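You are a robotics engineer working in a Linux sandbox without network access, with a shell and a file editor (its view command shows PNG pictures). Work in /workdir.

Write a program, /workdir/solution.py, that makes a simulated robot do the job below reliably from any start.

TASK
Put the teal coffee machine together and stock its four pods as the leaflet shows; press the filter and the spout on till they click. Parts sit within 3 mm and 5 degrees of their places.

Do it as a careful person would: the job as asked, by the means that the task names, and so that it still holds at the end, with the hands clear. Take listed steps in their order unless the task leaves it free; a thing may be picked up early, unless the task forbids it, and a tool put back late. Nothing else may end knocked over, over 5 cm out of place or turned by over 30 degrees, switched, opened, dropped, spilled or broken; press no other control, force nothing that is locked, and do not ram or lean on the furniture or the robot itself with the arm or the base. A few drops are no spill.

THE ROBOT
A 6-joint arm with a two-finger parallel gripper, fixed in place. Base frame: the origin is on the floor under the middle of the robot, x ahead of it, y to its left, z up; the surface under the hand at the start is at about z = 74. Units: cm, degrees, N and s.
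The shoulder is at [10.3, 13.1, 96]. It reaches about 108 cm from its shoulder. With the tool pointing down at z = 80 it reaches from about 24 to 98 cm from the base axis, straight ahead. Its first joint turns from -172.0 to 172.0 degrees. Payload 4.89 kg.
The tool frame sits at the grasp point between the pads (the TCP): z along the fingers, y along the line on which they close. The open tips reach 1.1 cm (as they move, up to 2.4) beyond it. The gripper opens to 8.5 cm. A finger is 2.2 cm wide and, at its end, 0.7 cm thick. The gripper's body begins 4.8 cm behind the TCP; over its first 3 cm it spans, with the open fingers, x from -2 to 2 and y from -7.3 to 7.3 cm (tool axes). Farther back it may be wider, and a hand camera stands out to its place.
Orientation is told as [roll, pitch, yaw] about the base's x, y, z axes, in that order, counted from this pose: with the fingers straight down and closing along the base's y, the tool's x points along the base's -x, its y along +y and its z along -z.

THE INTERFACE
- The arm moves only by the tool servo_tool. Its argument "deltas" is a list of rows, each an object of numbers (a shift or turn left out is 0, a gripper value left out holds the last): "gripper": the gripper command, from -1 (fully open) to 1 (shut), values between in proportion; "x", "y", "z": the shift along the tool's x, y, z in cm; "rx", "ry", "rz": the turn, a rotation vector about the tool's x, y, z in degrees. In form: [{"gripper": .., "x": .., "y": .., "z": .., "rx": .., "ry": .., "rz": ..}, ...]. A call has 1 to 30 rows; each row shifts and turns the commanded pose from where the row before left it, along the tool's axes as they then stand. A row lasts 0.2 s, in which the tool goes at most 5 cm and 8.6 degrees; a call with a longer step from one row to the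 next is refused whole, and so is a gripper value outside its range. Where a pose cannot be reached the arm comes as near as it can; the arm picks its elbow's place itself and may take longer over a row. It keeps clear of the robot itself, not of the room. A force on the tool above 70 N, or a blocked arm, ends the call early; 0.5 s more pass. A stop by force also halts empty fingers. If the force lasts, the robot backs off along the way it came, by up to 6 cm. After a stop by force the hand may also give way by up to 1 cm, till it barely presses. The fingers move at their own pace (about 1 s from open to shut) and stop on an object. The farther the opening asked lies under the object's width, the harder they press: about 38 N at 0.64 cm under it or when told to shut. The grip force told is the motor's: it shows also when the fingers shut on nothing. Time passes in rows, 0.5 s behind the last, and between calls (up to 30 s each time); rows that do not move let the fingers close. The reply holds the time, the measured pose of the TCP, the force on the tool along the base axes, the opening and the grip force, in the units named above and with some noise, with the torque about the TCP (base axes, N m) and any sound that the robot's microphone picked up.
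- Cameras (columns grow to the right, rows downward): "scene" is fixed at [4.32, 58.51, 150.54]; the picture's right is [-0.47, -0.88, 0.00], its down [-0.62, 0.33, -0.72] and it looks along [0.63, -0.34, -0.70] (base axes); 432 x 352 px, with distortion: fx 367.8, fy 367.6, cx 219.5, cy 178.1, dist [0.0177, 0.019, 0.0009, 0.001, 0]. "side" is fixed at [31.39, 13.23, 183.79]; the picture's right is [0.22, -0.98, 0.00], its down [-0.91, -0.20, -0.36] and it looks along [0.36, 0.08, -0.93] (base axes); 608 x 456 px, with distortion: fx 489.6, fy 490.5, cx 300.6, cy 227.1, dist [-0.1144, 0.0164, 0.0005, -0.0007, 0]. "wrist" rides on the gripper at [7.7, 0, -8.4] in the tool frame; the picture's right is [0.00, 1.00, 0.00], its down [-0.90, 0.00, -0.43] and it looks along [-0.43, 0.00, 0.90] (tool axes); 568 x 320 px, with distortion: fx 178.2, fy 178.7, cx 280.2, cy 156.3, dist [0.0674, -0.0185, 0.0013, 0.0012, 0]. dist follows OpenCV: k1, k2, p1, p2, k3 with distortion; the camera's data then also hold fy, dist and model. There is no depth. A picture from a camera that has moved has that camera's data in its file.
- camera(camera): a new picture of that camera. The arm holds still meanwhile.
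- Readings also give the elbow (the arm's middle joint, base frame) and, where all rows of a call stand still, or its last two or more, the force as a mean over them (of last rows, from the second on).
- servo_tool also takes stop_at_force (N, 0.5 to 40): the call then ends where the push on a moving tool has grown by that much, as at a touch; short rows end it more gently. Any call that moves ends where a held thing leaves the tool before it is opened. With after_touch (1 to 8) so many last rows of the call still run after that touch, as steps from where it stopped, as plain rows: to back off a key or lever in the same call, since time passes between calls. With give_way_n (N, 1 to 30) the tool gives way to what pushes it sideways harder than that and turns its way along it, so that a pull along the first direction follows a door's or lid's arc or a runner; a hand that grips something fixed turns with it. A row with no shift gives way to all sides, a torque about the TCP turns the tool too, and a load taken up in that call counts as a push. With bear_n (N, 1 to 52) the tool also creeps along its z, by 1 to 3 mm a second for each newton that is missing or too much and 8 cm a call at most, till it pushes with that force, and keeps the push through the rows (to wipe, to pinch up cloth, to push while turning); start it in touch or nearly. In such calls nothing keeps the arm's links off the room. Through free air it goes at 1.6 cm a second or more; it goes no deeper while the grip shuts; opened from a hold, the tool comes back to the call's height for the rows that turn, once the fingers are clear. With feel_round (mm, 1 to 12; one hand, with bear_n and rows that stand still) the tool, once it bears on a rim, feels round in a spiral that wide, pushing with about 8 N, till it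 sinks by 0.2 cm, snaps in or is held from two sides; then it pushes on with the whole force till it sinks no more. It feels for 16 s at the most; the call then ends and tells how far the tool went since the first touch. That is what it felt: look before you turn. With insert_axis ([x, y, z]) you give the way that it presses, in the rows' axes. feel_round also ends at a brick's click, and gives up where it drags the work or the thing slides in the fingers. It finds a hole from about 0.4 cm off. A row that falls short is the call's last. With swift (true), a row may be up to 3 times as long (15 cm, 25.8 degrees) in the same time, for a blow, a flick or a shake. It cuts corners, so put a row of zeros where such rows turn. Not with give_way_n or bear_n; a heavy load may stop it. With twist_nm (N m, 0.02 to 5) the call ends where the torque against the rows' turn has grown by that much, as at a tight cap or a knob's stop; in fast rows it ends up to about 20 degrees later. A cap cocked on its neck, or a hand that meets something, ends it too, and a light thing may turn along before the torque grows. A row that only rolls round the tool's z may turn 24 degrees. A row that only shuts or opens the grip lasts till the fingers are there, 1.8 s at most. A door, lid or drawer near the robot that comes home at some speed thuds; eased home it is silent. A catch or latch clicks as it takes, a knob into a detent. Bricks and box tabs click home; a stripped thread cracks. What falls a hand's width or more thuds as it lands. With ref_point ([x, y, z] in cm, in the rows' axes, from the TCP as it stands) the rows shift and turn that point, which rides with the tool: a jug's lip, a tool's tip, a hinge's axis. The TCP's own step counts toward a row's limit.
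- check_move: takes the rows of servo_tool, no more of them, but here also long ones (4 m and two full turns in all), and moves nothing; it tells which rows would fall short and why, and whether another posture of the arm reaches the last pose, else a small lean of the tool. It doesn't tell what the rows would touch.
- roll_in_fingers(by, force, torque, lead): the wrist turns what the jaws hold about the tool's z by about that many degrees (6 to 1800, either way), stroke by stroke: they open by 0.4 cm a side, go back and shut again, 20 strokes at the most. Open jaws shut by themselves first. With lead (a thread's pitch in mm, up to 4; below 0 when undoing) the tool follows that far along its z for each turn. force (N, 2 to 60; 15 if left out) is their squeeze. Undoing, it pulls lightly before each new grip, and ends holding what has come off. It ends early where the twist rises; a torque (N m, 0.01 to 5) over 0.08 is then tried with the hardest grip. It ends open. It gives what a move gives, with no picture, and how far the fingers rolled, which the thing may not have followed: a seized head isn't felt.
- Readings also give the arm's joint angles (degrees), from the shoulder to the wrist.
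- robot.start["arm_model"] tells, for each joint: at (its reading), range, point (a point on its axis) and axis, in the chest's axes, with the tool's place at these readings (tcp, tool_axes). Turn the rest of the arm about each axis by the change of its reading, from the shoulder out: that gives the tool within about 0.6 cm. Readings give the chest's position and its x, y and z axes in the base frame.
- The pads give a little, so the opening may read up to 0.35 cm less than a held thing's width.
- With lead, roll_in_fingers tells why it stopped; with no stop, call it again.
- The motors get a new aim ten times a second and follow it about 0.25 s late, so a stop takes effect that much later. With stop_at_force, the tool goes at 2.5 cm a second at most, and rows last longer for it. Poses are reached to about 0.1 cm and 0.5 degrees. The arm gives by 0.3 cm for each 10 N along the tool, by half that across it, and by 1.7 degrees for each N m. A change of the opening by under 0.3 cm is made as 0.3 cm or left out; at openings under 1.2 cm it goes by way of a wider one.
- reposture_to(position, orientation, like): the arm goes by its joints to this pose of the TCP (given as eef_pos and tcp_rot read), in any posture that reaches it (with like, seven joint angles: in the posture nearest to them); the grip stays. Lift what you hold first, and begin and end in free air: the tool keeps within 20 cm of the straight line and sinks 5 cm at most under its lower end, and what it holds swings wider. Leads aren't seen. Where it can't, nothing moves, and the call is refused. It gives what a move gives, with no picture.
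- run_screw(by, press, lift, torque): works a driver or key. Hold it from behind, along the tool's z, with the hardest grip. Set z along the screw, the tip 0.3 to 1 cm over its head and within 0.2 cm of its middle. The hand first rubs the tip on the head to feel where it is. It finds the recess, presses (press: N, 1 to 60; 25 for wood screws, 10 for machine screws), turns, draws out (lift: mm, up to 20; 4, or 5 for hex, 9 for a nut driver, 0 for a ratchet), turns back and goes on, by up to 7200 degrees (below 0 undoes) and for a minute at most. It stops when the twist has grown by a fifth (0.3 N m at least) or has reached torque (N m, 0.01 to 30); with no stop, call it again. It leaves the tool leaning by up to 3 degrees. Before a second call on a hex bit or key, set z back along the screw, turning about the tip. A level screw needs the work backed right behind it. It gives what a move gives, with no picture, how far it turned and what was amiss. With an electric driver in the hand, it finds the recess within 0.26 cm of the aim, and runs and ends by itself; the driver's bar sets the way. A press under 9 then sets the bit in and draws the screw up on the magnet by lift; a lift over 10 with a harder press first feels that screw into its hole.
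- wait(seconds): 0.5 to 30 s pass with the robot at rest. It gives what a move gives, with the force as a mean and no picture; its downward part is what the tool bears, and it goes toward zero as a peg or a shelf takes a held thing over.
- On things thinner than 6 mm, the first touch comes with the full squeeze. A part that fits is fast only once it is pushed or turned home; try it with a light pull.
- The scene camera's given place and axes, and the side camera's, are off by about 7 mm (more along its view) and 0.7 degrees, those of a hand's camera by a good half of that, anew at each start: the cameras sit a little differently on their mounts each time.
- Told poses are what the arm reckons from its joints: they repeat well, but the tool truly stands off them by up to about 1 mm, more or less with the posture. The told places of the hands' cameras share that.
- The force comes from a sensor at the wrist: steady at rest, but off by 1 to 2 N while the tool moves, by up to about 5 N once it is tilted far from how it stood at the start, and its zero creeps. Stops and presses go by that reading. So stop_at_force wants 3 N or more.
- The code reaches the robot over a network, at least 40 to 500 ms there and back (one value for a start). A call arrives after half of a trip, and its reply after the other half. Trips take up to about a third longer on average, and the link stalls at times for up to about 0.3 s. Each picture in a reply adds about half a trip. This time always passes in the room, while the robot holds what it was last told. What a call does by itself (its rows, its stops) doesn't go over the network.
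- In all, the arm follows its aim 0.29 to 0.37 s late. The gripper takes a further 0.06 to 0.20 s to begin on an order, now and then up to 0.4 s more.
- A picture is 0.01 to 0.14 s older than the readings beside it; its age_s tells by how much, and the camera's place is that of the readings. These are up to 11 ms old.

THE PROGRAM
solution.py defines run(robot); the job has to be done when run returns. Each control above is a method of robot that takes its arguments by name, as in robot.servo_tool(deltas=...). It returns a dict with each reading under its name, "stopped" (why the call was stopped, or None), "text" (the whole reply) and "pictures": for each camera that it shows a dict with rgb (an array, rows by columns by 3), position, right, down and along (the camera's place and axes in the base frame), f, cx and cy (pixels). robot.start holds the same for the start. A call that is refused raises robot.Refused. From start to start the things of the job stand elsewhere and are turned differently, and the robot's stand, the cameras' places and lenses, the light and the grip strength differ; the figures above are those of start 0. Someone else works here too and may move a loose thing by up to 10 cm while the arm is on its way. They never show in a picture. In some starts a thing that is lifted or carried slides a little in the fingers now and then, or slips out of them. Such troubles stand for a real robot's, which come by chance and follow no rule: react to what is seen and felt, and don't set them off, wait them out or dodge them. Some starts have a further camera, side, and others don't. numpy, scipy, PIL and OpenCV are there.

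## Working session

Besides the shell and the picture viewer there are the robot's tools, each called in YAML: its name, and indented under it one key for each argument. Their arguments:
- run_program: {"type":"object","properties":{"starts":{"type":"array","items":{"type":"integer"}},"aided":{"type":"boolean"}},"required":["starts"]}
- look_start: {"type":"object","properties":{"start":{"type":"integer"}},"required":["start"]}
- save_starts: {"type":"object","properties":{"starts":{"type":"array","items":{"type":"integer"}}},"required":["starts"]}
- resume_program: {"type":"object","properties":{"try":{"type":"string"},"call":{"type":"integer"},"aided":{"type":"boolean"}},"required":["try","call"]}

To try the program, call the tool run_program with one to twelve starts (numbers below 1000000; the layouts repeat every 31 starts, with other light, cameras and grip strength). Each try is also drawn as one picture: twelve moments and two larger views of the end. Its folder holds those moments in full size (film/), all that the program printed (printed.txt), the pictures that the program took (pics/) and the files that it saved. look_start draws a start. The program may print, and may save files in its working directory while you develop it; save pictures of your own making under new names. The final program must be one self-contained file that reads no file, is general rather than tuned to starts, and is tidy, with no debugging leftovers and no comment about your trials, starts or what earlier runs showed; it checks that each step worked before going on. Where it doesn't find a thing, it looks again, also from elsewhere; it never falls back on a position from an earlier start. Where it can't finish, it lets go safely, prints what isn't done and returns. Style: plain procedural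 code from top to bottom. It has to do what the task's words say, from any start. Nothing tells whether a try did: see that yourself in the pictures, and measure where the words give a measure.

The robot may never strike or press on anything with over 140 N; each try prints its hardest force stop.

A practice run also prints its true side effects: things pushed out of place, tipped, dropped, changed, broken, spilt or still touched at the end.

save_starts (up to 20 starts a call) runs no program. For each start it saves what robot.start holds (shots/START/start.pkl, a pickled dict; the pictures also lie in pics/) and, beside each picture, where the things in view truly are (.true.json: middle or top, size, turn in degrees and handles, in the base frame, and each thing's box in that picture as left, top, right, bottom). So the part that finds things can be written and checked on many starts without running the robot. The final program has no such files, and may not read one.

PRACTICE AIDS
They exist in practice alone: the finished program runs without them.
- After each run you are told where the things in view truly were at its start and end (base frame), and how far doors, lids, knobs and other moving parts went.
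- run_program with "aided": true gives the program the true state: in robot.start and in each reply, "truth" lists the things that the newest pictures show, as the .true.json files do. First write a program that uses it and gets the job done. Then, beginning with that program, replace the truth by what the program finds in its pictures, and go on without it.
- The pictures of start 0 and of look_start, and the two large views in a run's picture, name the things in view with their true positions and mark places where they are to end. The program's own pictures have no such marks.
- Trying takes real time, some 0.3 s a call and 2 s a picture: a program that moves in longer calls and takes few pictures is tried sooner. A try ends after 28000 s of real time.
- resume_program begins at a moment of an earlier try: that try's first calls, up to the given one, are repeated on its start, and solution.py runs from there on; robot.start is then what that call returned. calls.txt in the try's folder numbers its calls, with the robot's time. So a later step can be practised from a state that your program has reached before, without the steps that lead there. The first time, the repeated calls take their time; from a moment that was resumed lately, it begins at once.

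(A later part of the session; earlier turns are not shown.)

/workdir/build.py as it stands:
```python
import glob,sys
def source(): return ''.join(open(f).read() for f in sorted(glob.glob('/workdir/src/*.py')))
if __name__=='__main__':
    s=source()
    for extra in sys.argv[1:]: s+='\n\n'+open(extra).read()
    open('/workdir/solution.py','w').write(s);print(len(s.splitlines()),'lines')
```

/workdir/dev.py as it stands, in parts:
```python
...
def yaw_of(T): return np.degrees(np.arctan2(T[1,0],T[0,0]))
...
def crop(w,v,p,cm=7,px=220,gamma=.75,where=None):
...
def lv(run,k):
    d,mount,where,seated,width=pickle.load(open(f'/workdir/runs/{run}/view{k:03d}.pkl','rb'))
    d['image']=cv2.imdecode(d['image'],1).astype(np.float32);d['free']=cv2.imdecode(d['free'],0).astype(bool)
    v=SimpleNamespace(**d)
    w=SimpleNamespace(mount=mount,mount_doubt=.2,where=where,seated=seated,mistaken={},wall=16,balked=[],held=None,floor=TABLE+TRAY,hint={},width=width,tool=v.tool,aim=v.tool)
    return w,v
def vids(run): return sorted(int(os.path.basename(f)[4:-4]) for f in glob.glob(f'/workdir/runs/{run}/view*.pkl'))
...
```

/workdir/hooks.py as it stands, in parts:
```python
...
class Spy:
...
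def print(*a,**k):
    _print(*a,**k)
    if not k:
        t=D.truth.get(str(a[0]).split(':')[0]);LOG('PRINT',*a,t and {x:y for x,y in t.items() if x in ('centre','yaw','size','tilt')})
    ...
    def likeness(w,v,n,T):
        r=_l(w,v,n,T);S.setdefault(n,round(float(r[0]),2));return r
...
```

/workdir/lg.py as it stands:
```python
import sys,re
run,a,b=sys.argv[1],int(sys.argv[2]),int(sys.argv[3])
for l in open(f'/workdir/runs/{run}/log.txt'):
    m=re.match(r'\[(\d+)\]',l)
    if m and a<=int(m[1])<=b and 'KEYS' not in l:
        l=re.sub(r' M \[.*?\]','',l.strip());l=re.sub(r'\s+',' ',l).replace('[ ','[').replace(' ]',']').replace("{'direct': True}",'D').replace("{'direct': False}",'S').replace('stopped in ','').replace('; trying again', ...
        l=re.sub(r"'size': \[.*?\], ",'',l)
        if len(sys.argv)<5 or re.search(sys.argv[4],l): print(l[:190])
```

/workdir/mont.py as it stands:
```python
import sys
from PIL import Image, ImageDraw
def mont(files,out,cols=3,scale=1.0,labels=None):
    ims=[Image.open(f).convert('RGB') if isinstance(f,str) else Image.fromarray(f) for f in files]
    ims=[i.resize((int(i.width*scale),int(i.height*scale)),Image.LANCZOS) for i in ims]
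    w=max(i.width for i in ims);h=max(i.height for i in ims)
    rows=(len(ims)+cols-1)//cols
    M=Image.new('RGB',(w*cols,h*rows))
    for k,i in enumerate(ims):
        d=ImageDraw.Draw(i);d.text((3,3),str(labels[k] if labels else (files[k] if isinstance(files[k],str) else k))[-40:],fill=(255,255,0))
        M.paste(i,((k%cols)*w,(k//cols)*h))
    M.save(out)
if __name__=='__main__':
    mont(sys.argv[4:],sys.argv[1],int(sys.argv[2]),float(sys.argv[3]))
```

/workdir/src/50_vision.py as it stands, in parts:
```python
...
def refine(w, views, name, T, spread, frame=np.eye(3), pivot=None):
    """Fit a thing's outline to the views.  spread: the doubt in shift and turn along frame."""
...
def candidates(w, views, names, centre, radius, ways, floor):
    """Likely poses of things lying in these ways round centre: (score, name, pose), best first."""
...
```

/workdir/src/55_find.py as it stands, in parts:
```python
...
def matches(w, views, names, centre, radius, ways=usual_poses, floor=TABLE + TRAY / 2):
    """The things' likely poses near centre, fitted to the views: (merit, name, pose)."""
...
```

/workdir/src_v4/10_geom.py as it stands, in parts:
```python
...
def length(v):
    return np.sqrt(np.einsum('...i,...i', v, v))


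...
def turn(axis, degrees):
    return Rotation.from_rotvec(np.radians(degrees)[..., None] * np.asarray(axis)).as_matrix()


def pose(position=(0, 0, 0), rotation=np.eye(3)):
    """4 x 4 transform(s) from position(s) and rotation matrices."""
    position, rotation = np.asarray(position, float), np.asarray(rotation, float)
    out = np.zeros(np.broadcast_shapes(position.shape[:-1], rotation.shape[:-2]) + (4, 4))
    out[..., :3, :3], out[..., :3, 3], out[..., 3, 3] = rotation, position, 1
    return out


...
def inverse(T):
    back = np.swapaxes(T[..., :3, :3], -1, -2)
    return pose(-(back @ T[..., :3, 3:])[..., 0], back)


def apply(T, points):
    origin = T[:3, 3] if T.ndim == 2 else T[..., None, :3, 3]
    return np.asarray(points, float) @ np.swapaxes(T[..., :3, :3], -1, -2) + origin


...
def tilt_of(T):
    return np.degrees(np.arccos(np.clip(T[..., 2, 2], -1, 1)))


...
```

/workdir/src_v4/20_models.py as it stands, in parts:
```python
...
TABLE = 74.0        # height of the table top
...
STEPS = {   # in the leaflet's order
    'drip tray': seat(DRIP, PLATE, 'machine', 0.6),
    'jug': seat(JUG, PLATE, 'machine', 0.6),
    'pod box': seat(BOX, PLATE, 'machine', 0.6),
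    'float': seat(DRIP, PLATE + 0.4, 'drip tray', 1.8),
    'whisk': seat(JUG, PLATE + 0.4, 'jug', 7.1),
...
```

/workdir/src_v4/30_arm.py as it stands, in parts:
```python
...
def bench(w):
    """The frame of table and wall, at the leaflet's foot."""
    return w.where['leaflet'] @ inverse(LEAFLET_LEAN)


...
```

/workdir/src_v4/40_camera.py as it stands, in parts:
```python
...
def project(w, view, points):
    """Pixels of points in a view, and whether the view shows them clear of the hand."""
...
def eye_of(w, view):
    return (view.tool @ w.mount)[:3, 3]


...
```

View /workdir/v/a.png

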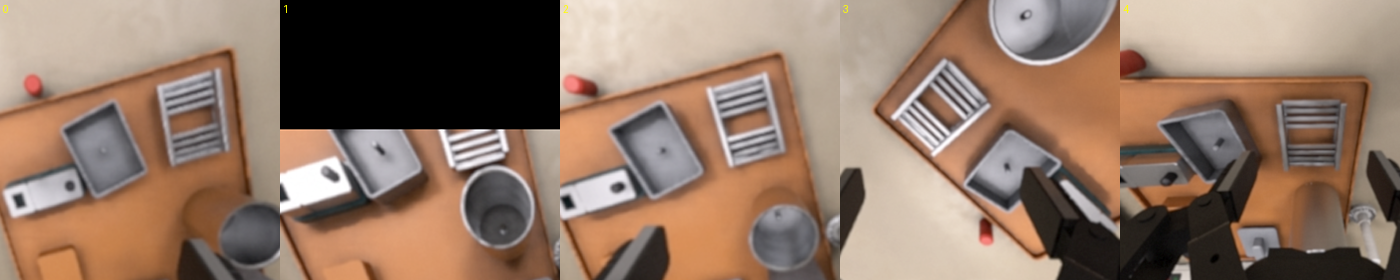

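```bash
cd /workdir && export OMP_NUM_THREADS=1; cat > e62.py <<'E'
exec(open('/workdir/dev.py').read())
run='021_start386'
w,_=lv(run,17);V=[lv(run,i)[1] for i in (17,19,21,23)]
print(w.where.keys())
middle=apply(w.where['machine'],4*Z);beside=apply(inverse(bench(w)),middle)[0]
c=apply(bench(w),(beside-34,-18,0))
f=candidates(w,V,['drip tray'],c,27,usual_poses,TABLE+.2)
print([(round(float(s),2),T[:3,3].round(1).tolist(),int(yaw_of(T))) for s,_,T in f])
f=matches(w,V,list(STEPS),c,27)
for m,n,T in sorted(f,key=lambda i:-i[0])[:26]: print(n,round(m,3),T[:3,3],int(yaw_of(T)),int(tilt_of(T)),np.round(likeness(w,V,n,T),2))
T=pose([41.7,43.2,74.4],turn(Z,147));print(likeness(w,V,'drip tray',refine(w,V,'drip tray',T,[.1,.1,.1,.5,.5,1])))
E
python3 e62.py; cat e21.py
```

```text
dict_keys(['machine', 'leaflet'])
[(0.59, [41.9, 43.4, 74.2], 149), (0.51, [35.0, 48.8, 74.2], 132), (0.48, [54.8, 57.5, 74.2], 132)]
jug 0.545 [41.72 56.57 74.42] 0 0 [   0.67 1234.16]
pod box 0.529 [48.78 63.64 74.37] 134 0 [   0.7  1149.76]
box lid 0.523 [54.82 57.67 74.49] 135 0 [  0.68 856.2 ]
cup grid 0.5 [35.01 49.12 74.33] 135 0 [   0.71 2080.41]
drip tray 0.424 [35.04 49.11 73.55] 134 0 [   0.6  1295.88]
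round lid 0.405 [63.47 52.31 74.34] 0 0 [  0.56 466.85]
drip tray 0.404 [41.88 43.46 74.34] 147 0 [   0.53 1599.82]
float 0.392 [40.06 34.73 74.13] 0 0 [  0.7  104.17]
cup grid 0.302 [35.86 49.97 74.33] 134 0 [   0.5  2281.21]
float 0.281 [40.05 34.77 76.85] 0 179 [  0.69 104.8 ]
cup grid 0.265 [33.31 47.44 74.32] 134 0 [   0.42 1614.02]
drip tray 0.253 [54.68 57.13 74.3 ] 135 0 [   0.37 1526.04]
box lid 0.245 [41.63 44.41 73.96] 146 0 [  0.37 904.47]
box lid 0.202 [34.04 47.53 73.9 ] 44 0 [  0.36 551.51]
jug 0.192 [66.71 30.83 74.02] 0 0 [  0.3  505.17]
whisk 0.192 [39.94 63.97 74.06] 0 0 [  0.39 609.28]
round lid 0.191 [58.41 32.91 74.03] 0 0 [  0.37 230.23]
tank lid 0.169 [49.83 64.08 74.66] 135 0 [  0.3  734.45]
pod box 0.148 [53.83 69.99 74.12] 43 0 [  0.25 742.69]
float 0.109 [41.15 36.1  74.92] -38 90 [  0.31 128.99]
spout 0.107 [48.13 40.1  77.12] -132 179 [   0.3  1204.86]
tank 0.105 [43.38 40.33 74.01] 44 0 [   0.28 1764.9 ]
whisk 0.1 [41.39 42.33 74.4 ] 0 0 [  0.21 472.07]
tank lid 0.097 [41.53 43.68 74.16] 148 0 [  0.19 942.67]
tank 0.095 [61.48 58.11 74.22] 44 0 [  0.26 952.13]
tank 0.093 [58.55 61.19 74.36] 40 0 [  0.25 922.38]
(np.float64(0.5744060671791358), np.float64(1569.8759709785625))
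exec(open('/workdir/dev.py').read())
import re
for run in sys.argv[1:]:
    ids=vids(run);ids=ids[4:] if run[-3:] in ("316","317","321") else ids
    W=[lv(run,i) for i in ids[:15]];w=W[-1][0];V=[v for _,v in W];t=time.time()
    w.where={n:w.where[n] for n in ('machine','leaflet')};w.mount_doubt=.5
    middle=apply(w.where['machine'],4*Z);beside=apply(inverse(bench(w)),middle)[0];found=[]
    for side,tray in ((-1,V[7:11]),(1,V[11:15])):
        found+=matches(w,tray,list(STEPS),apply(bench(w),(beside+side*34,-18,0)),27)
    adopt(w,found,.11);out=[]
    for n in STEPS:
        r=sorted([a for a in found if a[1]==n],key=lambda a:-a[0])
        if n not in w.where: out.append(f'MISSING {n} {[round(a[0],2) for a in r[:2]]}');continue
        T=w.where[n];m=[a[0] for a in r if a[2] is T][0]
        tr=V[-1].truth.get(n) if hasattr(V[-1],'truth') else None
        d=length((apply(T,MODELS[n].centre)-tr['centre'])[:2]) if tr else 0
        alt=[a[0] for a in r if length(a[2][:2,3]-T[:2,3])>3 or abs(tilt_of(a[2])-tilt_of(T))>20]+[0]
        if m<.25 or d>.5 or alt[0]>.8*m or tilt_of(T)>4: out.append(f'{n} m{m:.2f} alt{alt[0]:.2f} d{d:.1f} tilt{tilt_of(T):.0f}')
    print(run,round(time.time()-t),'; '.join(out),flush=True)
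    if run[-3:] in ('315','321'):
        for n in ('whisk','float'):
            for a in sorted([a for a in found if a[1]==n],key=lambda a:-a[0])[:4]: print(n,round(a[0],2),a[2][:3,3],tilt_of(a[2]).round(),V[-1].truth[n]['centre'])
        print('filter',w.where.get('filter',np.eye(4))[:3,3])
```

```bash
cd /workdir && export OMP_NUM_THREADS=1; python3 lg.py 021_start385 275 300 | cut -c1-200;  python3 lg.py 021_start385 1365 1382 | cut -c1-200; cat > e63.py <<'E'
exec(open('/workdir/dev.py').read())
run='021_start385'
c=np.array([60.3,-57.2,77.7]);out=[]
for i in [i for i in vids(run) if 288<i<420]:
    w,v=lv(run,i);e=eye_of(w,v)-c
    if length(e)<40 and project(w,v,c[None])[1][0]: out.append((i,crop(w,v,c,11,220)))
w=lv(run,1357)[0];T=w.where['brew unit'];pickle.dump(T,open('brew385.pkl','wb'));print(T)
for i in [i for i in vids(run) if 1355<i<1367]: out.append((i,crop(*lv(run,i),c,11,220,where={'brew unit':T})))
mont([o[1] for o in out[:14]+out[-4:]],'v/a.png',6,labels=[str(o[0]) for o in out[:14]+out[-4:]])
E
python3 e63.py
```

```text
[276] machine True [0.02 -0.01 -0.01 0.01 -0.02 -0.13] [0.66 1878.5] err [0.05 -0.08 -0.01] yaw 0.5
[276] sits True seen [-0.04 -0.01 0.03 -0.79 0.49 -0.74] TRUE off seat [-0.1 0.04 -0.05]
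[276] ===== brew unit clock 710.9 real 843
[278] confirm True [0.75 434.05] moved [-0.04 -0.1 0.01] z 74.35 err [0.02 -0.03 -0.05] yaw -0.0
[278] plan D cost 1.4 width 1.4 skew 0 tcp [0. -0.6 8.27] pick tilt 0 put tilt 0 cpu 0.9
[281] confirm True [0.82 456.48] moved [0. 0.04 0.03] z 74.38 err [0.02 0.02 -0.02] yaw -0.3
[286] picked w 1.4 held-plan [-0.14 0.05 0.03 0.07 0. -0.16] err [0.08 0.04 -0.09] yaw -0.1
[288] 30 stop_at=9 F [0.3, 0.0, 0.4] w 0.0 at [0.09 0.12 7.53] | row 28: the held thing left the tool
[288] PRINT brew unit: the brew unit slipped out of the fingers {'centre': [61.2, -49.8, 94.1], 'yaw': 96.0, 'tilt': 10}
[291] machine True [-0.02 -0.03 0.04 -0. 0.07 -0.] [0.61 1705.26] err [0.02 -0.07 0.03] yaw 0.5
[291] ===== brew unit clock 752.6 real 890
[293] confirm False [0.11 323.12] moved [0. 0. 0.] z 86.45 err [-0.17 0.54 -4.35] yaw -10.5
[295] confirm False [0.06 301.95] moved [0. 0. 0.] z 86.45 err [-0.17 0.54 -4.35] yaw -10.5
[295] search brew unit [61.03 -49.26 89.75] {}
[1365] study [0.54 1306.24] dark 0.0 up [0.97 -0.04 0.24 76.92] turned 2.0
[1365] plan D None
[1365] plan S cost 8.9 width 7.48 skew 0 tcp [1.86 0. 3.97] pick tilt 39 put tilt False cpu 0.3
[1374] confirm True [0.44 416.5] moved [0.01 0. 0.01] z 76.93
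[1379] picked w 7.47 held-plan [-0.04 0.05 -0.1 0.27 0.18 -0.25]
[1381] 12 F [0.1, -0.3, 16.9] w 3.63 at [2.72 -33.28 -8.32] | row 11: the held thing left the tool
[1381] PRINT brew unit: the brew unit slipped out of the fingers {'centre': [27.1, -46.4, 78.0], 'yaw': 42.0, 'tilt': 28}
[1381] PRINT Giving up: the brew unit could not be put in None
[1382] 22 F [1.2, 2.1, -0.8] w 0.0 at | row 3: the held thing left the tool
[1382] PRINT Not done: brew unit, hood, spout, red pod, green pod, purple pod, gold pod None
[1382] END ['drip tray', 'jug', 'pod box', 'float', 'whisk', 'cup grid', 'round lid', 'box lid', 'tank', 'filter', 'tank lid'] real 4635 cpu 1114Traceback (most recent call last):
  File "/workdir/e63.py", line 7, in <module>
    w=lv(run,1357)[0];T=w.where['brew unit'];pickle.dump(T,open('brew385.pkl','wb'));print(T)
      ~~^^^^^^^^^^
  File "<string>", line 51, in lv
FileNotFoundError: [Errno 2] No such file or directory: '/workdir/runs/021_start385/view1357.pkl'
```

View /workdir/v/a.png

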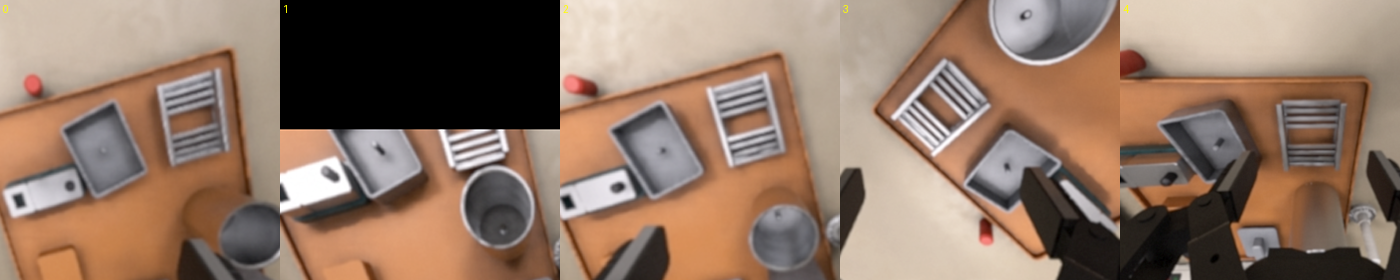

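```bash
cd /workdir && export OMP_NUM_THREADS=1; sed -i 's/lv(run,1357)/lv(run,min(i for i in vids(run) if i>1366))/' e63.py; python3 e63.py; grep -n "^13[78][0-9] " runs/021_start385/calls.txt | tail -8;  grep "^\[13[78]" runs/021_start385/log.txt | cut -c1-250
```

```text
[[  0.01  -0.98  -0.18  60.89]
 [  0.24   0.18  -0.95 -54.01]
 [  0.97  -0.04   0.24  76.92]
 [  0.     0.     0.     1.  ]]
1375:1375 4070.4 s servo_tool
1376:1376 4073.3 s servo_tool
1377:1377 4075.3 s servo_tool
1378:1378 4075.5 s camera
1379:1379 4077.9 s servo_tool
1380:1380 4086.8 s servo_tool
1381:1381 4089.7 s servo_tool
1382:1382 4090.8 s servo_tool
[1374]   confirm True [  0.44 416.5 ] moved [0.01 0.   0.01] z 76.93 
[1379]   picked w 7.47 held-plan [-0.04  0.05 -0.1   0.27  0.18 -0.25] 
[1381]     12 F [0.1, -0.3, 16.9] M [-0.29, 0.31, -0.18] w 3.63 at [  2.72 -33.28  -8.32] | stopped in row 11: the held thing left the tool
[1381] PRINT brew unit: the brew unit slipped out of the fingers; trying again {'centre': [27.1, -46.4, 78.0], 'size': [5.1, 7.5, 6.6], 'yaw': 42.0, 'tilt': 28}
[1381] PRINT Giving up: the brew unit could not be put in None
[1382]     22 F [1.2, 2.1, -0.8] M [-0.29, 0.12, -0.11] w 0.0 at  | stopped in row 3: the held thing left the tool
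[1382] PRINT Not done: brew unit, hood, spout, red pod, green pod, purple pod, gold pod None
[1382] END ['drip tray', 'jug', 'pod box', 'float', 'whisk', 'cup grid', 'round lid', 'box lid', 'tank', 'filter', 'tank lid'] real 4635 cpu 1114
```

View /workdir/v/a.png

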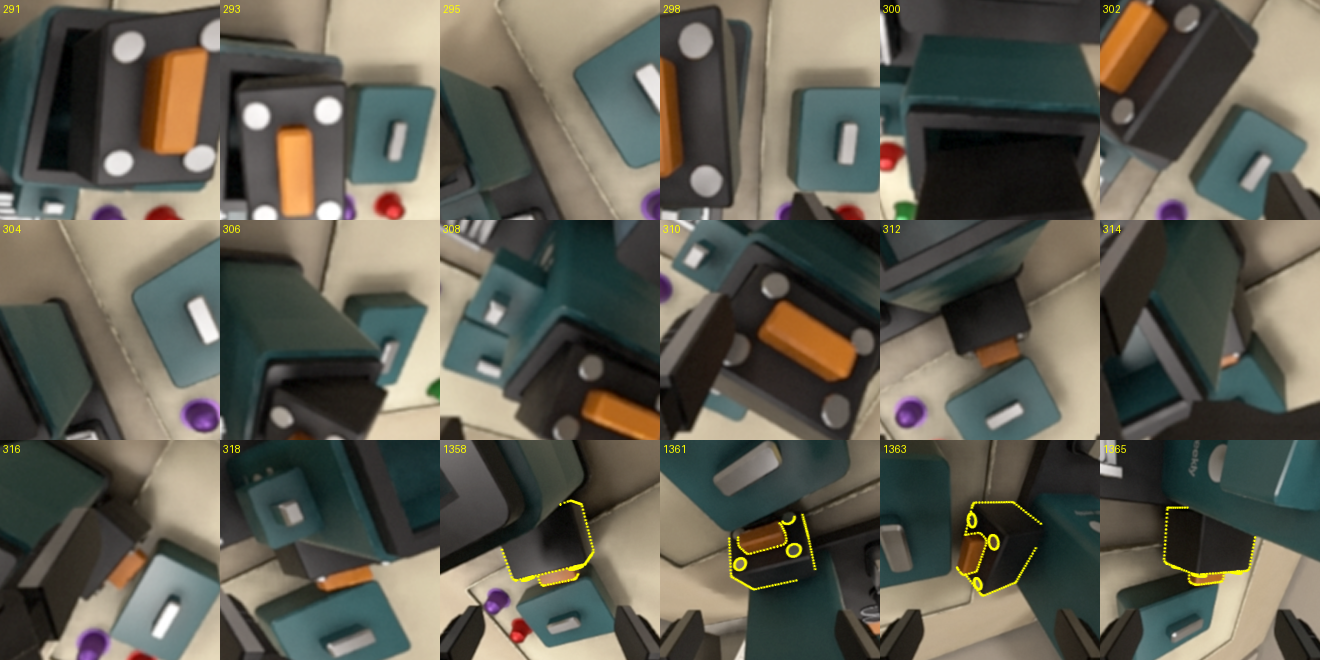

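```bash
cd /workdir && wc -l src/*.py && cat src/00_head.py src/10_geom.py
```

```text
   27 src/00_head.py
  172 src/10_geom.py
  147 src/20_models.py
  279 src/30_arm.py
  108 src/40_camera.py
  248 src/50_vision.py
  267 src/55_find.py
  204 src/60_plan.py
  389 src/70_act.py
 1841 total
"""Assemble the teal coffee machine and stock its pods, as its leaflet shows.

Every part has a small geometric model.  The hand camera finds the parts by
matching those models' outlines and colours, a planner picks a grasp that the
arm can use both where the part lies and where it belongs (setting the part
down in between where no single grasp will do), and each part is seated by
feel and then checked in a new picture.  Units: cm, degrees, N.
"""
import re
from contextlib import suppress
from functools import lru_cache
from types import SimpleNamespace

import cv2
import numpy as np
from scipy.ndimage import gaussian_filter1d, maximum_filter1d, minimum_filter1d
from scipy.spatial import ConvexHull
from scipy.spatial.transform import Rotation


class Trouble(Exception):
    """A step did not work out as planned."""


class OutOfReach(Trouble):
    """The camera can't be brought to see a point."""


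# ---------------------------------------------------------------- geometry

X, Y, Z = np.eye(3)


def length(v):
    return np.sqrt(np.einsum('...i,...i', v, v))


def unit(v):
    v = np.asarray(v, float)
    return v / (length(v)[..., None] + 1e-12)


def turn(axis, degrees):
    return Rotation.from_rotvec(np.radians(degrees)[..., None] * np.asarray(axis)).as_matrix()


def pose(position=(0, 0, 0), rotation=np.eye(3)):
    """4 x 4 transform(s) from position(s) and rotation matrices."""
    position, rotation = np.asarray(position, float), np.asarray(rotation, float)
    out = np.zeros(np.broadcast_shapes(position.shape[:-1], rotation.shape[:-2]) + (4, 4))
    out[..., :3, :3], out[..., :3, 3], out[..., 3, 3] = rotation, position, 1
    return out


def spins(count):
    """Equally spaced turns about z."""
    return pose(rotation=turn(Z, np.arange(count) * 360 / count))


def inverse(T):
    back = np.swapaxes(T[..., :3, :3], -1, -2)
    return pose(-(back @ T[..., :3, 3:])[..., 0], back)


def apply(T, points):
    origin = T[:3, 3] if T.ndim == 2 else T[..., None, :3, 3]
    return np.asarray(points, float) @ np.swapaxes(T[..., :3, :3], -1, -2) + origin


def shifted(T, by):
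    return pose(T[..., :3, 3] + by, T[..., :3, :3])


def nudged(T, step, pivot=(0, 0, 0)):
    """T shifted by step[:3] and turned by step[3:] about its own point pivot."""
    spin = Rotation.from_rotvec(np.radians(step[3:6])).as_matrix()
    centre = apply(T, pivot)
    return pose(centre + step[:3] + spin @ (T[:3, 3] - centre), spin @ T[:3, :3])


def step_between(A, B):
    """Shift and rotation vector that take A to B, along A's own axes."""
    D = inverse(A) @ B
    return np.r_[D[:3, 3], Rotation.from_matrix(D[:3, :3]).as_rotvec(degrees=True)]


def straight(A, B, count):
    """Poses on the straight way from A to B, both included."""
    step, share = step_between(A, B), np.linspace(0, 1, count + 1)[:, None]
    return A @ pose(share * step[:3], Rotation.from_rotvec(share * step[3:], True).as_matrix())


def angle_between(A, B):
    trace = (A[..., :3, :3] * B[..., :3, :3]).sum((-1, -2))
    return np.degrees(np.arccos(np.clip((trace - 1) / 2, -1, 1)))


def tilt_of(T):
    return np.degrees(np.arccos(np.clip(T[..., 2, 2], -1, 1)))


def swing(a, b):
    """The smallest rotation that takes direction a to direction b."""
    axis = np.cross(a, b) if abs(a @ b) < 0.999999 else np.cross(a, [0.0, 0.8, 0.6])
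    return turn(unit(axis), np.degrees(np.arccos(np.clip(a @ b, -1, 1))))


def outline(hx, hy, r, z, at=(0, 0)):
    """Corners of a rounded rectangle with half sides hx, hy (a circle if both equal r)."""
    r = max(min(r, hx, hy), 0.02)
    steps = 8 if hx == hy else 3
    points = []
    for quarter, (sx, sy) in enumerate([(1, 1), (-1, 1), (-1, -1), (1, -1)]):
        a = (quarter + np.arange(steps + (hx != hy)) / steps) * np.pi / 2
        points.append(np.c_[at[0] + sx * (hx - r) + r * np.cos(a),
                            at[1] + sy * (hy - r) + r * np.sin(a), np.full(len(a), z)])
    return np.concatenate(points)


def ring(r, z, at=(0, 0)):
    return outline(r, r, r, z, at)


def block(hx, hy, r, z0, z1, colour=None, at=(0, 0), bevel=0.0, foot=0.0, taper=0.0, wall=0.0, mouth=1):
    """An upright rounded block, bevelled at top and foot.

    With a wall it is hollow, and open at the top (mouth 1) or below (mouth -1)."""
    levels = sorted({(foot, z0), (0.0, z0 + foot), (taper, z1 - bevel), (taper + bevel, z1)})
    corners = np.concatenate([outline(hx - d, hy - d, r - d, z, at) for d, z in levels])
    hull = ConvexHull(corners)
    half = np.array([hx - taper / 2, hy - taper / 2, (z1 - z0) / 2])
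    return SimpleNamespace(hull=hull, planes=np.unique(hull.equations.round(5), axis=0),
                           centre=np.array([*at, (z0 + z1) / 2]), half=half,
                           rounding=min(r, *half[:2]), wall=wall, mouth=mouth, colour=colour,
                           radius=length(half) + taper)


def post(r, z0, z1, colour=None, **shape):
    return block(r, r, r, z0, z1, colour, **shape)


def distance_to(solid, points):
    """Signed distance of points from a block."""
    offset = np.abs(points - solid.centre) - solid.half
    x, y, end = offset[..., 0] + solid.rounding, offset[..., 1] + solid.rounding, offset[..., 2]
    side = np.hypot(x.clip(0), y.clip(0)) + np.minimum(np.maximum(x, y), 0) - solid.rounding
    distance = np.hypot(side.clip(0), end.clip(0)) + np.minimum(np.maximum(side, end), 0)
    if solid.wall:
        over_floor = solid.mouth * (points[..., 2] - solid.centre[2]) + solid.half[2]
        distance = np.maximum(distance, np.minimum(-side, over_floor) - solid.wall)
    return distance


def hidden_by(solid, eye, points):
    """Which points a block hides from the eye (both in the block's frame)."""
    rays = eye - points
    nearest = np.clip(((solid.centre - points) * rays).sum(1) / (rays * rays).sum(1), 0, 1)
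    close = length(points + nearest[:, None] * rays - solid.centre) < solid.radius
    out = np.zeros(len(points), bool)
    if close.any():
        height = points[close] @ solid.planes[:, :3].T + solid.planes[:, 3] + 0.03
        climb = rays[close] @ solid.planes[:, :3].T + 1e-12
        enter = np.where(climb < 0, -height / climb, 0).max(1)
        leave = np.where(climb > 0, -height / climb, 1)
        by_mouth = (solid.wall > 0) & (solid.mouth * solid.planes[leave.argmin(1), 2] > 0.9)
        out[close] = (enter < leave.min(1)) & ~(by_mouth & (height.max(1) < 0))
    return out


def edge_samples(blocks, lines, spacing):
    """Points along all edges, with their direction, two face normals and share of length."""
    edges = []
    for hull in [solid.hull for solid in blocks]:
        normals = hull.equations[:, :3]
        edges += [(*hull.points[np.delete(face, k)], normals[i], normals[j])
                  for i, face in enumerate(hull.simplices) for k, j in enumerate(hull.neighbors[i])
                  if i < j and normals[i] @ normals[j] < 0.9999]
    for line in lines:
        edges += [(a, b, Z, -Z) for a, b in zip(line, np.roll(line, -1, 0))]
    rows = []
    for a, b, first, second in edges:
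        count = int(np.ceil(length(b - a) / spacing - 0.01))
        rows += [np.r_[a + (b - a) * (k + 0.5) / count, unit(b - a), first, second,
                       length(b - a) / count] for k in range(count)]
    rows = np.array(rows)
    return SimpleNamespace(at=rows[:, :3], along=rows[:, 3:6], first=rows[:, 6:9],
                           second=rows[:, 9:12], length=rows[:, 12])


def skin_samples(blocks, count):
    """Points spread evenly over the blocks' faces, with their normal and colour."""
    random = np.random.default_rng(0)
    faces = np.concatenate([b.hull.points[b.hull.simplices] for b in blocks])
    normals = np.concatenate([b.hull.equations[:, :3] for b in blocks])
    colours = np.concatenate([[b.colour or ''] * len(b.hull.simplices) for b in blocks])
    area = np.cumsum(length(np.cross(faces[:, 1] - faces[:, 0], faces[:, 2] - faces[:, 0])))
    chosen = np.searchsorted(area, (np.arange(count) + 0.5) * area[-1] / count)
    at = (random.dirichlet([1, 1, 1], count)[:, :, None] * faces[chosen]).sum(1)
    return SimpleNamespace(at=at, normal=normals[chosen], colour=colours[chosen])
```

```bash
cd /workdir && cat src/55_find.py
```

```text
def calibrate(w, views, names):
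    """Fit the camera's seat on the hand, so that all views agree on where the things are."""
    scale = np.r_[0.4, 0.4, 0.8, 0.5, 0.5, 0.5, np.tile([1, 1, 0.3, 0.3, 0.3, 3], len(names))]
    total = np.zeros(len(scale))
    for first in (True, False, False, False):
        normal, pull = np.eye(len(scale)), -total
        for k, name in enumerate(names, 1):
            T = w.where[name]
            for view in views:
                own = T
                if first and name == 'machine':
                    own = refine(w, [view], name, T, [0.5, 0.5, 0.4, 0.7, 0.7, 1])
                seen = edge_profiles(w, view, name, own, 3)
                if seen:
                    offset, trust = nearest_edges(seen)
                    offset += (seen.slope * (seen.points - apply(T @ inverse(own), seen.points))).sum(1)
                    camera = view.tool @ w.mount
                    effect = np.zeros((len(offset), len(scale)))
                    effect[:, :6] = -levers(seen, camera[:3, 3]) @ np.kron(np.eye(2), camera[:3, :3])
                    effect[:, 6 * k:6 * k + 6] = levers(seen, T[:3, 3])
                    weighted = 0.25 * (effect * scale).T * trust
                    normal, pull = normal + weighted @ effect * scale, pull + weighted @ offset
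        step = np.linalg.solve(normal, pull)
        total = total + step
        steps = (scale * step).reshape(-1, 6)
        w.mount = w.mount @ nudged(np.eye(4), steps[0])
        w.where.update({name: nudged(w.where[name], step) for name, step in zip(names, steps[1:])})


def overlap(name, T, other, place):
    """How deep two things at these poses would reach into each other."""
    return max(-distance_to(solid, apply(inverse(A) @ B, MODELS[b].skin.at)).min()
               for a, A, b, B in ((name, T, other, place), (other, place, name, T))
               for solid in MODELS[a].blocks)


def matches(w, views, names, centre, radius, ways=usual_poses, floor=TABLE + TRAY / 2):
    """The things' likely poses near centre, fitted to the views: (merit, name, pose)."""
    found, tried = [], dict.fromkeys(names, 0)
    for score, name, T in candidates(w, views, names, centre, radius, ways, floor) if views else ():
        tried[name] += 1
        if score > 0.1 and tried[name] <= 6:
            size, lean = MODELS[name].radius, 4 if ways is resting_poses or name == 'spout' else 0.7
            spread = [max(0.3, size / 20)] * 2 + [0.2 + lean / 30, lean, lean, min(4, 40 / size)]
            T = refine(w, views, name, T, spread)
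            fit, pixels = likeness(w, views, name, T)
            found.append((fit * np.sqrt(score) * pixels / np.hypot(pixels, min(25 * size, 150)), name, T))
    return found


def markings(w, views, name, T):
    """How well the views bear out the part's marks at a pose; below 0 if they are missing."""
    if name == 'tank':
        return 2 * likeness(w, views, 'socket', T)[0] - 0.2
    depths = []
    for at, normal, aside, shade in MARKS.get(name, ()):
        points = apply(T, np.array(at) + np.outer(np.arange(-6, 7) / 4, aside) + 0.04 * normal)
        for view in views:
            if unit(eye_of(w, view) - points[6]) @ T[:3, :3] @ normal > 0.3:
                pixels, shown = unhidden(w, view, name, T, points)
                light = (sample(view.image, pixels[None])[0].sum(1) + 15) ** -shade
                if shown[4:9].all():
                    depths.append(1 - min(1, (light[4:9] / np.minimum(light[:5], light[8:])).min()))
    return (sum(depths) - 0.1 * len(depths)) / (len(depths) + 2)


def best_fit(w, views, name, T):
    """A part's pose, tried at various leans and in every way round that fills the same space."""
    def fitted(start):
        fit = refine(w, views, name, start, [0.4, 0.4, 0.4, 6, 6, 5])
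        fit = refine(w, views, name, fit, [0.15, 0.15, 0.15, 2, 2, 2])
        return likeness(w, views, name, fit)[0] + markings(w, views, name, fit), fit

    thing, flips = MODELS[name], [np.eye(3)]
    size = np.ptp(thing.corners, axis=0)
    for flip in Rotation.create_group('O').as_matrix():
        known = [np.abs(spin[:3, :3] - other.T @ flip).max() < 0.1 for other in flips for spin in spins(thing.turns)]
        if not any(known) and (np.abs(np.abs(flip) @ size - size) < 0.3 * size).all():
            flips.append(flip)
    leans = turn(np.r_[[Z], np.eye(3), -np.eye(3)], np.array([0] + [22] * 6))
    for turns in ((np.array(flips)[:, None] @ leans).reshape(-1, 3, 3), flips, leans):
        starts = T @ pose(thing.centre) @ pose(rotation=turns) @ pose(-thing.centre)
        scores, fits = map(np.array, zip(*map(fitted, starts)))
        T = fits[np.argmax(scores + 0.04 * (angle_between(fits, T) < 45) + 0.02 * (np.arange(len(fits)) == 0))]
    return T


def note_place(w, name, T):
    """Keep where a thing is.  What is seated on the machine goes with the machine."""
    w.where[name] = T
    if name == 'machine':
        w.where.update({part: T @ place for part, place in w.seated.items()})


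def has_room(w, name, T):
    """Whether a thing can be at a pose: on the table, not in another and not behind the leaflet."""
    thing = MODELS[name]
    middle = apply(T, thing.centre)
    if 'leaflet' in w.where and name != 'leaflet':
        x, y, z = apply(inverse(w.where['leaflet']) @ T, thing.corners).T
        (left, right), (front, back) = TABLE_TOP
        along, deep, _ = apply(inverse(bench(w)), middle)
        if ((np.abs(x) < 20) & (z < -1)).any() or not (left - 2 < along < right + 2 and front < deep < back + 4):
            return False
    for other, place in w.where.items():
        near = length(place[:3, 3] - T[:3, 3]) < 2 * (thing.radius + MODELS[other].radius)
        if near and other != name and not (name == 'machine' and other in w.seated):
            inside = (MODELS[other].blocks[0].planes @ np.r_[apply(inverse(place), middle), 1]).max() < 0
            if inside and other in ('hood', 'tank') and name != 'filter' or overlap(name, T, other, place) > 0.35:
                return False
    return True


def adopt(w, found, least):
    """Take the best matches first, each thing once, and none where another thing is."""
    taken = []
    for merit, name, T in sorted(found, key=lambda item: -item[0]):
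        if merit > least and name not in taken and has_room(w, name, T):
            note_place(w, name, T)
            taken.append(name)
    return taken


def table_spots(w, step, inset):
    """A grid of points on the table."""
    xs, ys = [np.arange(low + inset, high - inset + 0.1, step) for low, high in TABLE_TOP]
    return apply(bench(w), [(x, y, 0) for x in xs for y in ys]) * [1, 1, 0] + TABLE * Z


def sightings(w, views, name, centre, radius):
    """Where near centre the views suggest that a thing rests, on the table or on the machine."""
    if name in ('machine', 'leaflet'):
        return matches(w, views, [name], centre, radius, floor=TABLE)
    found = matches(w, views, [name], centre, radius, resting_poses)
    if length((centre - w.where['machine'][:3, 3])[:2]) < radius + 18:
        found += matches(w, views, [name], centre, radius, resting_poses, TABLE + PLATE + 0.2)
    return found


def best_sighting(w, views, name, centre):
    """The one match near centre that close views bear out best, in a list; empty if there is none."""
    found = [item for item in sightings(w, views, name, centre, 5) if has_room(w, *item[1:])]
    found = sorted(found, key=lambda item: -item[0])[:1]
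    if not found or name not in STEPS:
        return found
    merit, _, T = found[0]
    fitted = best_fit(w, views, name, T)
    gain = (likeness(w, views, name, fitted)[0] + 0.05) / (likeness(w, views, name, T)[0] + 0.05)
    return [(merit * gain, name, fitted)]


def wedged_sighting(w, views, name, centre):
    """The best matches near centre of a part that is caught on others: (merit, name, pose).

    A match loses merit for what it would hide of the known things and yet shows."""
    def support(where):
        scene = SimpleNamespace(mount=w.mount, where=where)
        return sum((fit - 0.3) * pixels for fit, pixels in (likeness(scene, views, *item) for item in where.items()))

    def merit(T):
        gain = support({**w.where, name: T}) - without
        return gain / np.hypot(likeness(w, views, name, T)[1], 100 * thing.radius) if has_room(w, name, T) else -1

    thing, found, without = MODELS[name], [], support(w.where)
    for _, _, T in candidates(w, views, [name], centre, 12, wedged_poses, TABLE):
        points = apply(T, thing.skin.at)
        if len(found) < 60 and abs(min(room_for(w, points[None], 0.0)[0], points[:, 2].min() - TABLE)) < 1.2:
            found.append(refine(w, views, name, T, [0.4, 0.4, 0.5, 8, 8, 6]))
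    fits = [best_fit(w, views, name, T) for T in sorted(found, key=merit)[-2:]]
    return [(merit(T), name, T) for T in fits]


def scan(w, name, spots):
    """Look round these spots for a thing.  Returns the views that show it, or None."""
    thing = MODELS[name]
    seen, checked, doubtful = [], [w.mistaken.pop(name)] if name in w.mistaken else [], []
    for spot in spots:
        seen += look_round(w, spot + 3 * Z, 24 + thing.radius, [85] if seen else [85, 60])
        for merit, _, T in sorted(sightings(w, seen[-4:], name, spot, 18), key=lambda item: -item[0])[:2]:
            centre = apply(T, thing.centre)
            if merit > 0.07 and has_room(w, name, T) and all(length(centre - c) > 3 for c in checked):
                checked.append(centre)
                views = look_round(w, centre, 16 + 1.2 * thing.radius, [80, 55, 55]) or seen[-4:]
                found = best_sighting(w, views, name, centre)
                if adopt(w, found, 0.25):
                    return views
                doubtful += [(item[0] - length(centre - spots[0]) / 500, item, views) for item in found]
        if spot is spots[0] and name not in w.where:
            views = look_round(w, spot + 8 * Z, 28, [85, 65, 65, 65])
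            if views and adopt(w, wedged_sighting(w, views, name, spot), 0.35):
                return views
    for _, item, views in sorted(doubtful, key=lambda entry: -entry[0]):
        if adopt(w, [item], 0.13):
            return views
    return None


def search(w, name, near, everywhere=True):
    """Look for a thing round a point, then all over the table, keeping above what isn't found yet."""
    spots = table_spots(w, 17, 8)
    spots = spots[np.argsort(length(spots - near))] if everywhere else []
    lost = [name] + [part for part in STEPS if part not in w.where and not (w.held and w.held.name == part)]
    if not w.held and clearance(w, w.aim[None], WIDEST)[0] > 1:
        set_opening(w, WIDEST)      # out of the middle of the picture
    floor, w.floor = w.floor, TABLE + min(2 * max(MODELS[part].radius for part in lost), 15)
    try:
        return scan(w, name, [near * [1, 1, 0] + TABLE * Z, *spots])
    finally:
        w.floor = floor


def review(w, view, skip=()):
    """Find again whatever this view shows to have left its place."""
    for name in [name for name in w.where if name not in w.seated and name not in skip]:
        thing, T = MODELS[name], w.where[name]
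        shown = unhidden(w, view, name, T, apply(T, thing.skin.at))[1].mean()
        if shown > 0.2 and length(eye_of(w, view) - T[:3, 3]) < 30 + thing.radius:
            fitted = refine(w, [view], name, T, [0.15, 0.15, 0.1, 0.2, 0.2, 1])
            if likeness(w, [view], name, fitted)[0] < 0.2:
                search(w, name, apply(T, thing.centre), everywhere=False)


def survey(w):
    """Find the machine and the leaflet, calibrate the camera on the machine, and find the parts."""
    views, outward = [], (w.aim[:3, 3] - SHOULDER) * [1, 1, 0]
    slide(w, shifted(w.aim, max(48 - length(outward), 0) * unit(outward) + max(TABLE + 36 - w.aim[2, 3], 0) * Z), 3)
    for bearings, least in (((-38, 0, 38), 0.2), ((76, 19, -19, -76), 0.1)):
        for bearing in bearings:
            if travel(w, pose(rotation=turn(Z, bearing)) @ pose((52, 0, TABLE + 36), turn(Y, -20) @ DOWNWARD)):
                views.append(look(w))
        for name in ('machine', 'leaflet'):
            adopt(w, matches(w, views, [name], (55, 0), 70, floor=TABLE), least)
        if len(w.where) == 2:
            break
    else:
        raise Trouble('the machine and its leaflet were not both found')

    w.floor = TABLE + 16
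    for _ in range(4):
        middle, close = apply(w.where['machine'], 4 * Z), []
        for wrist, elevation in ((-110, 60), (0, 85), (110, 60), (0, 45)):
            close.append(look_at(w, middle, 27, elevation, close, wrist=wrist, ignore=['machine']))
        adopt(w, matches(w, close, ['machine'], middle, 14, floor=TABLE), 0.1)
        told_mount = w.mount
        calibrate(w, close, ['machine'])
        if min(likeness(w, [view], 'machine', w.where['machine'])[0] for view in close) > 0.35:
            break
        w.mount = told_mount

    found, beside = [], apply(inverse(bench(w)), middle)[0]
    for side in (-1, 1):
        tray = [view for x, y in ((28, -26), (28, -10), (41, -8), (41, -24))
                for view in look_round(w, apply(bench(w), (beside + side * x, y, 4)), 26, [85])]
        found += matches(w, tray, list(STEPS), apply(bench(w), (beside + side * 34, -18, 0)), 27)
        close += tray
    adopt(w, found, 0.11)
    calibrate(w, close, [name for name in w.where if name != 'leaflet'])
    adopt(w, matches(w, views + close, ['leaflet'], bench(w)[:3, 3], 6, floor=TABLE), 0.15)
    w.mount_doubt = 0.2
    for name in sorted(set(STEPS) - set(w.where), key=lambda name: (-MODELS[name].radius, name)):
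        guesses = [(merit, T[:3, 3]) for merit, _, T in matches(w, views + close, [name], (55, 0), 70)
                   if has_room(w, name, T)]
        w.hint[name] = max(guesses + [(0.05, middle)], key=lambda guess: guess[0])[1]
        search(w, name, w.hint[name])
    w.floor = TABLE + TRAY
```

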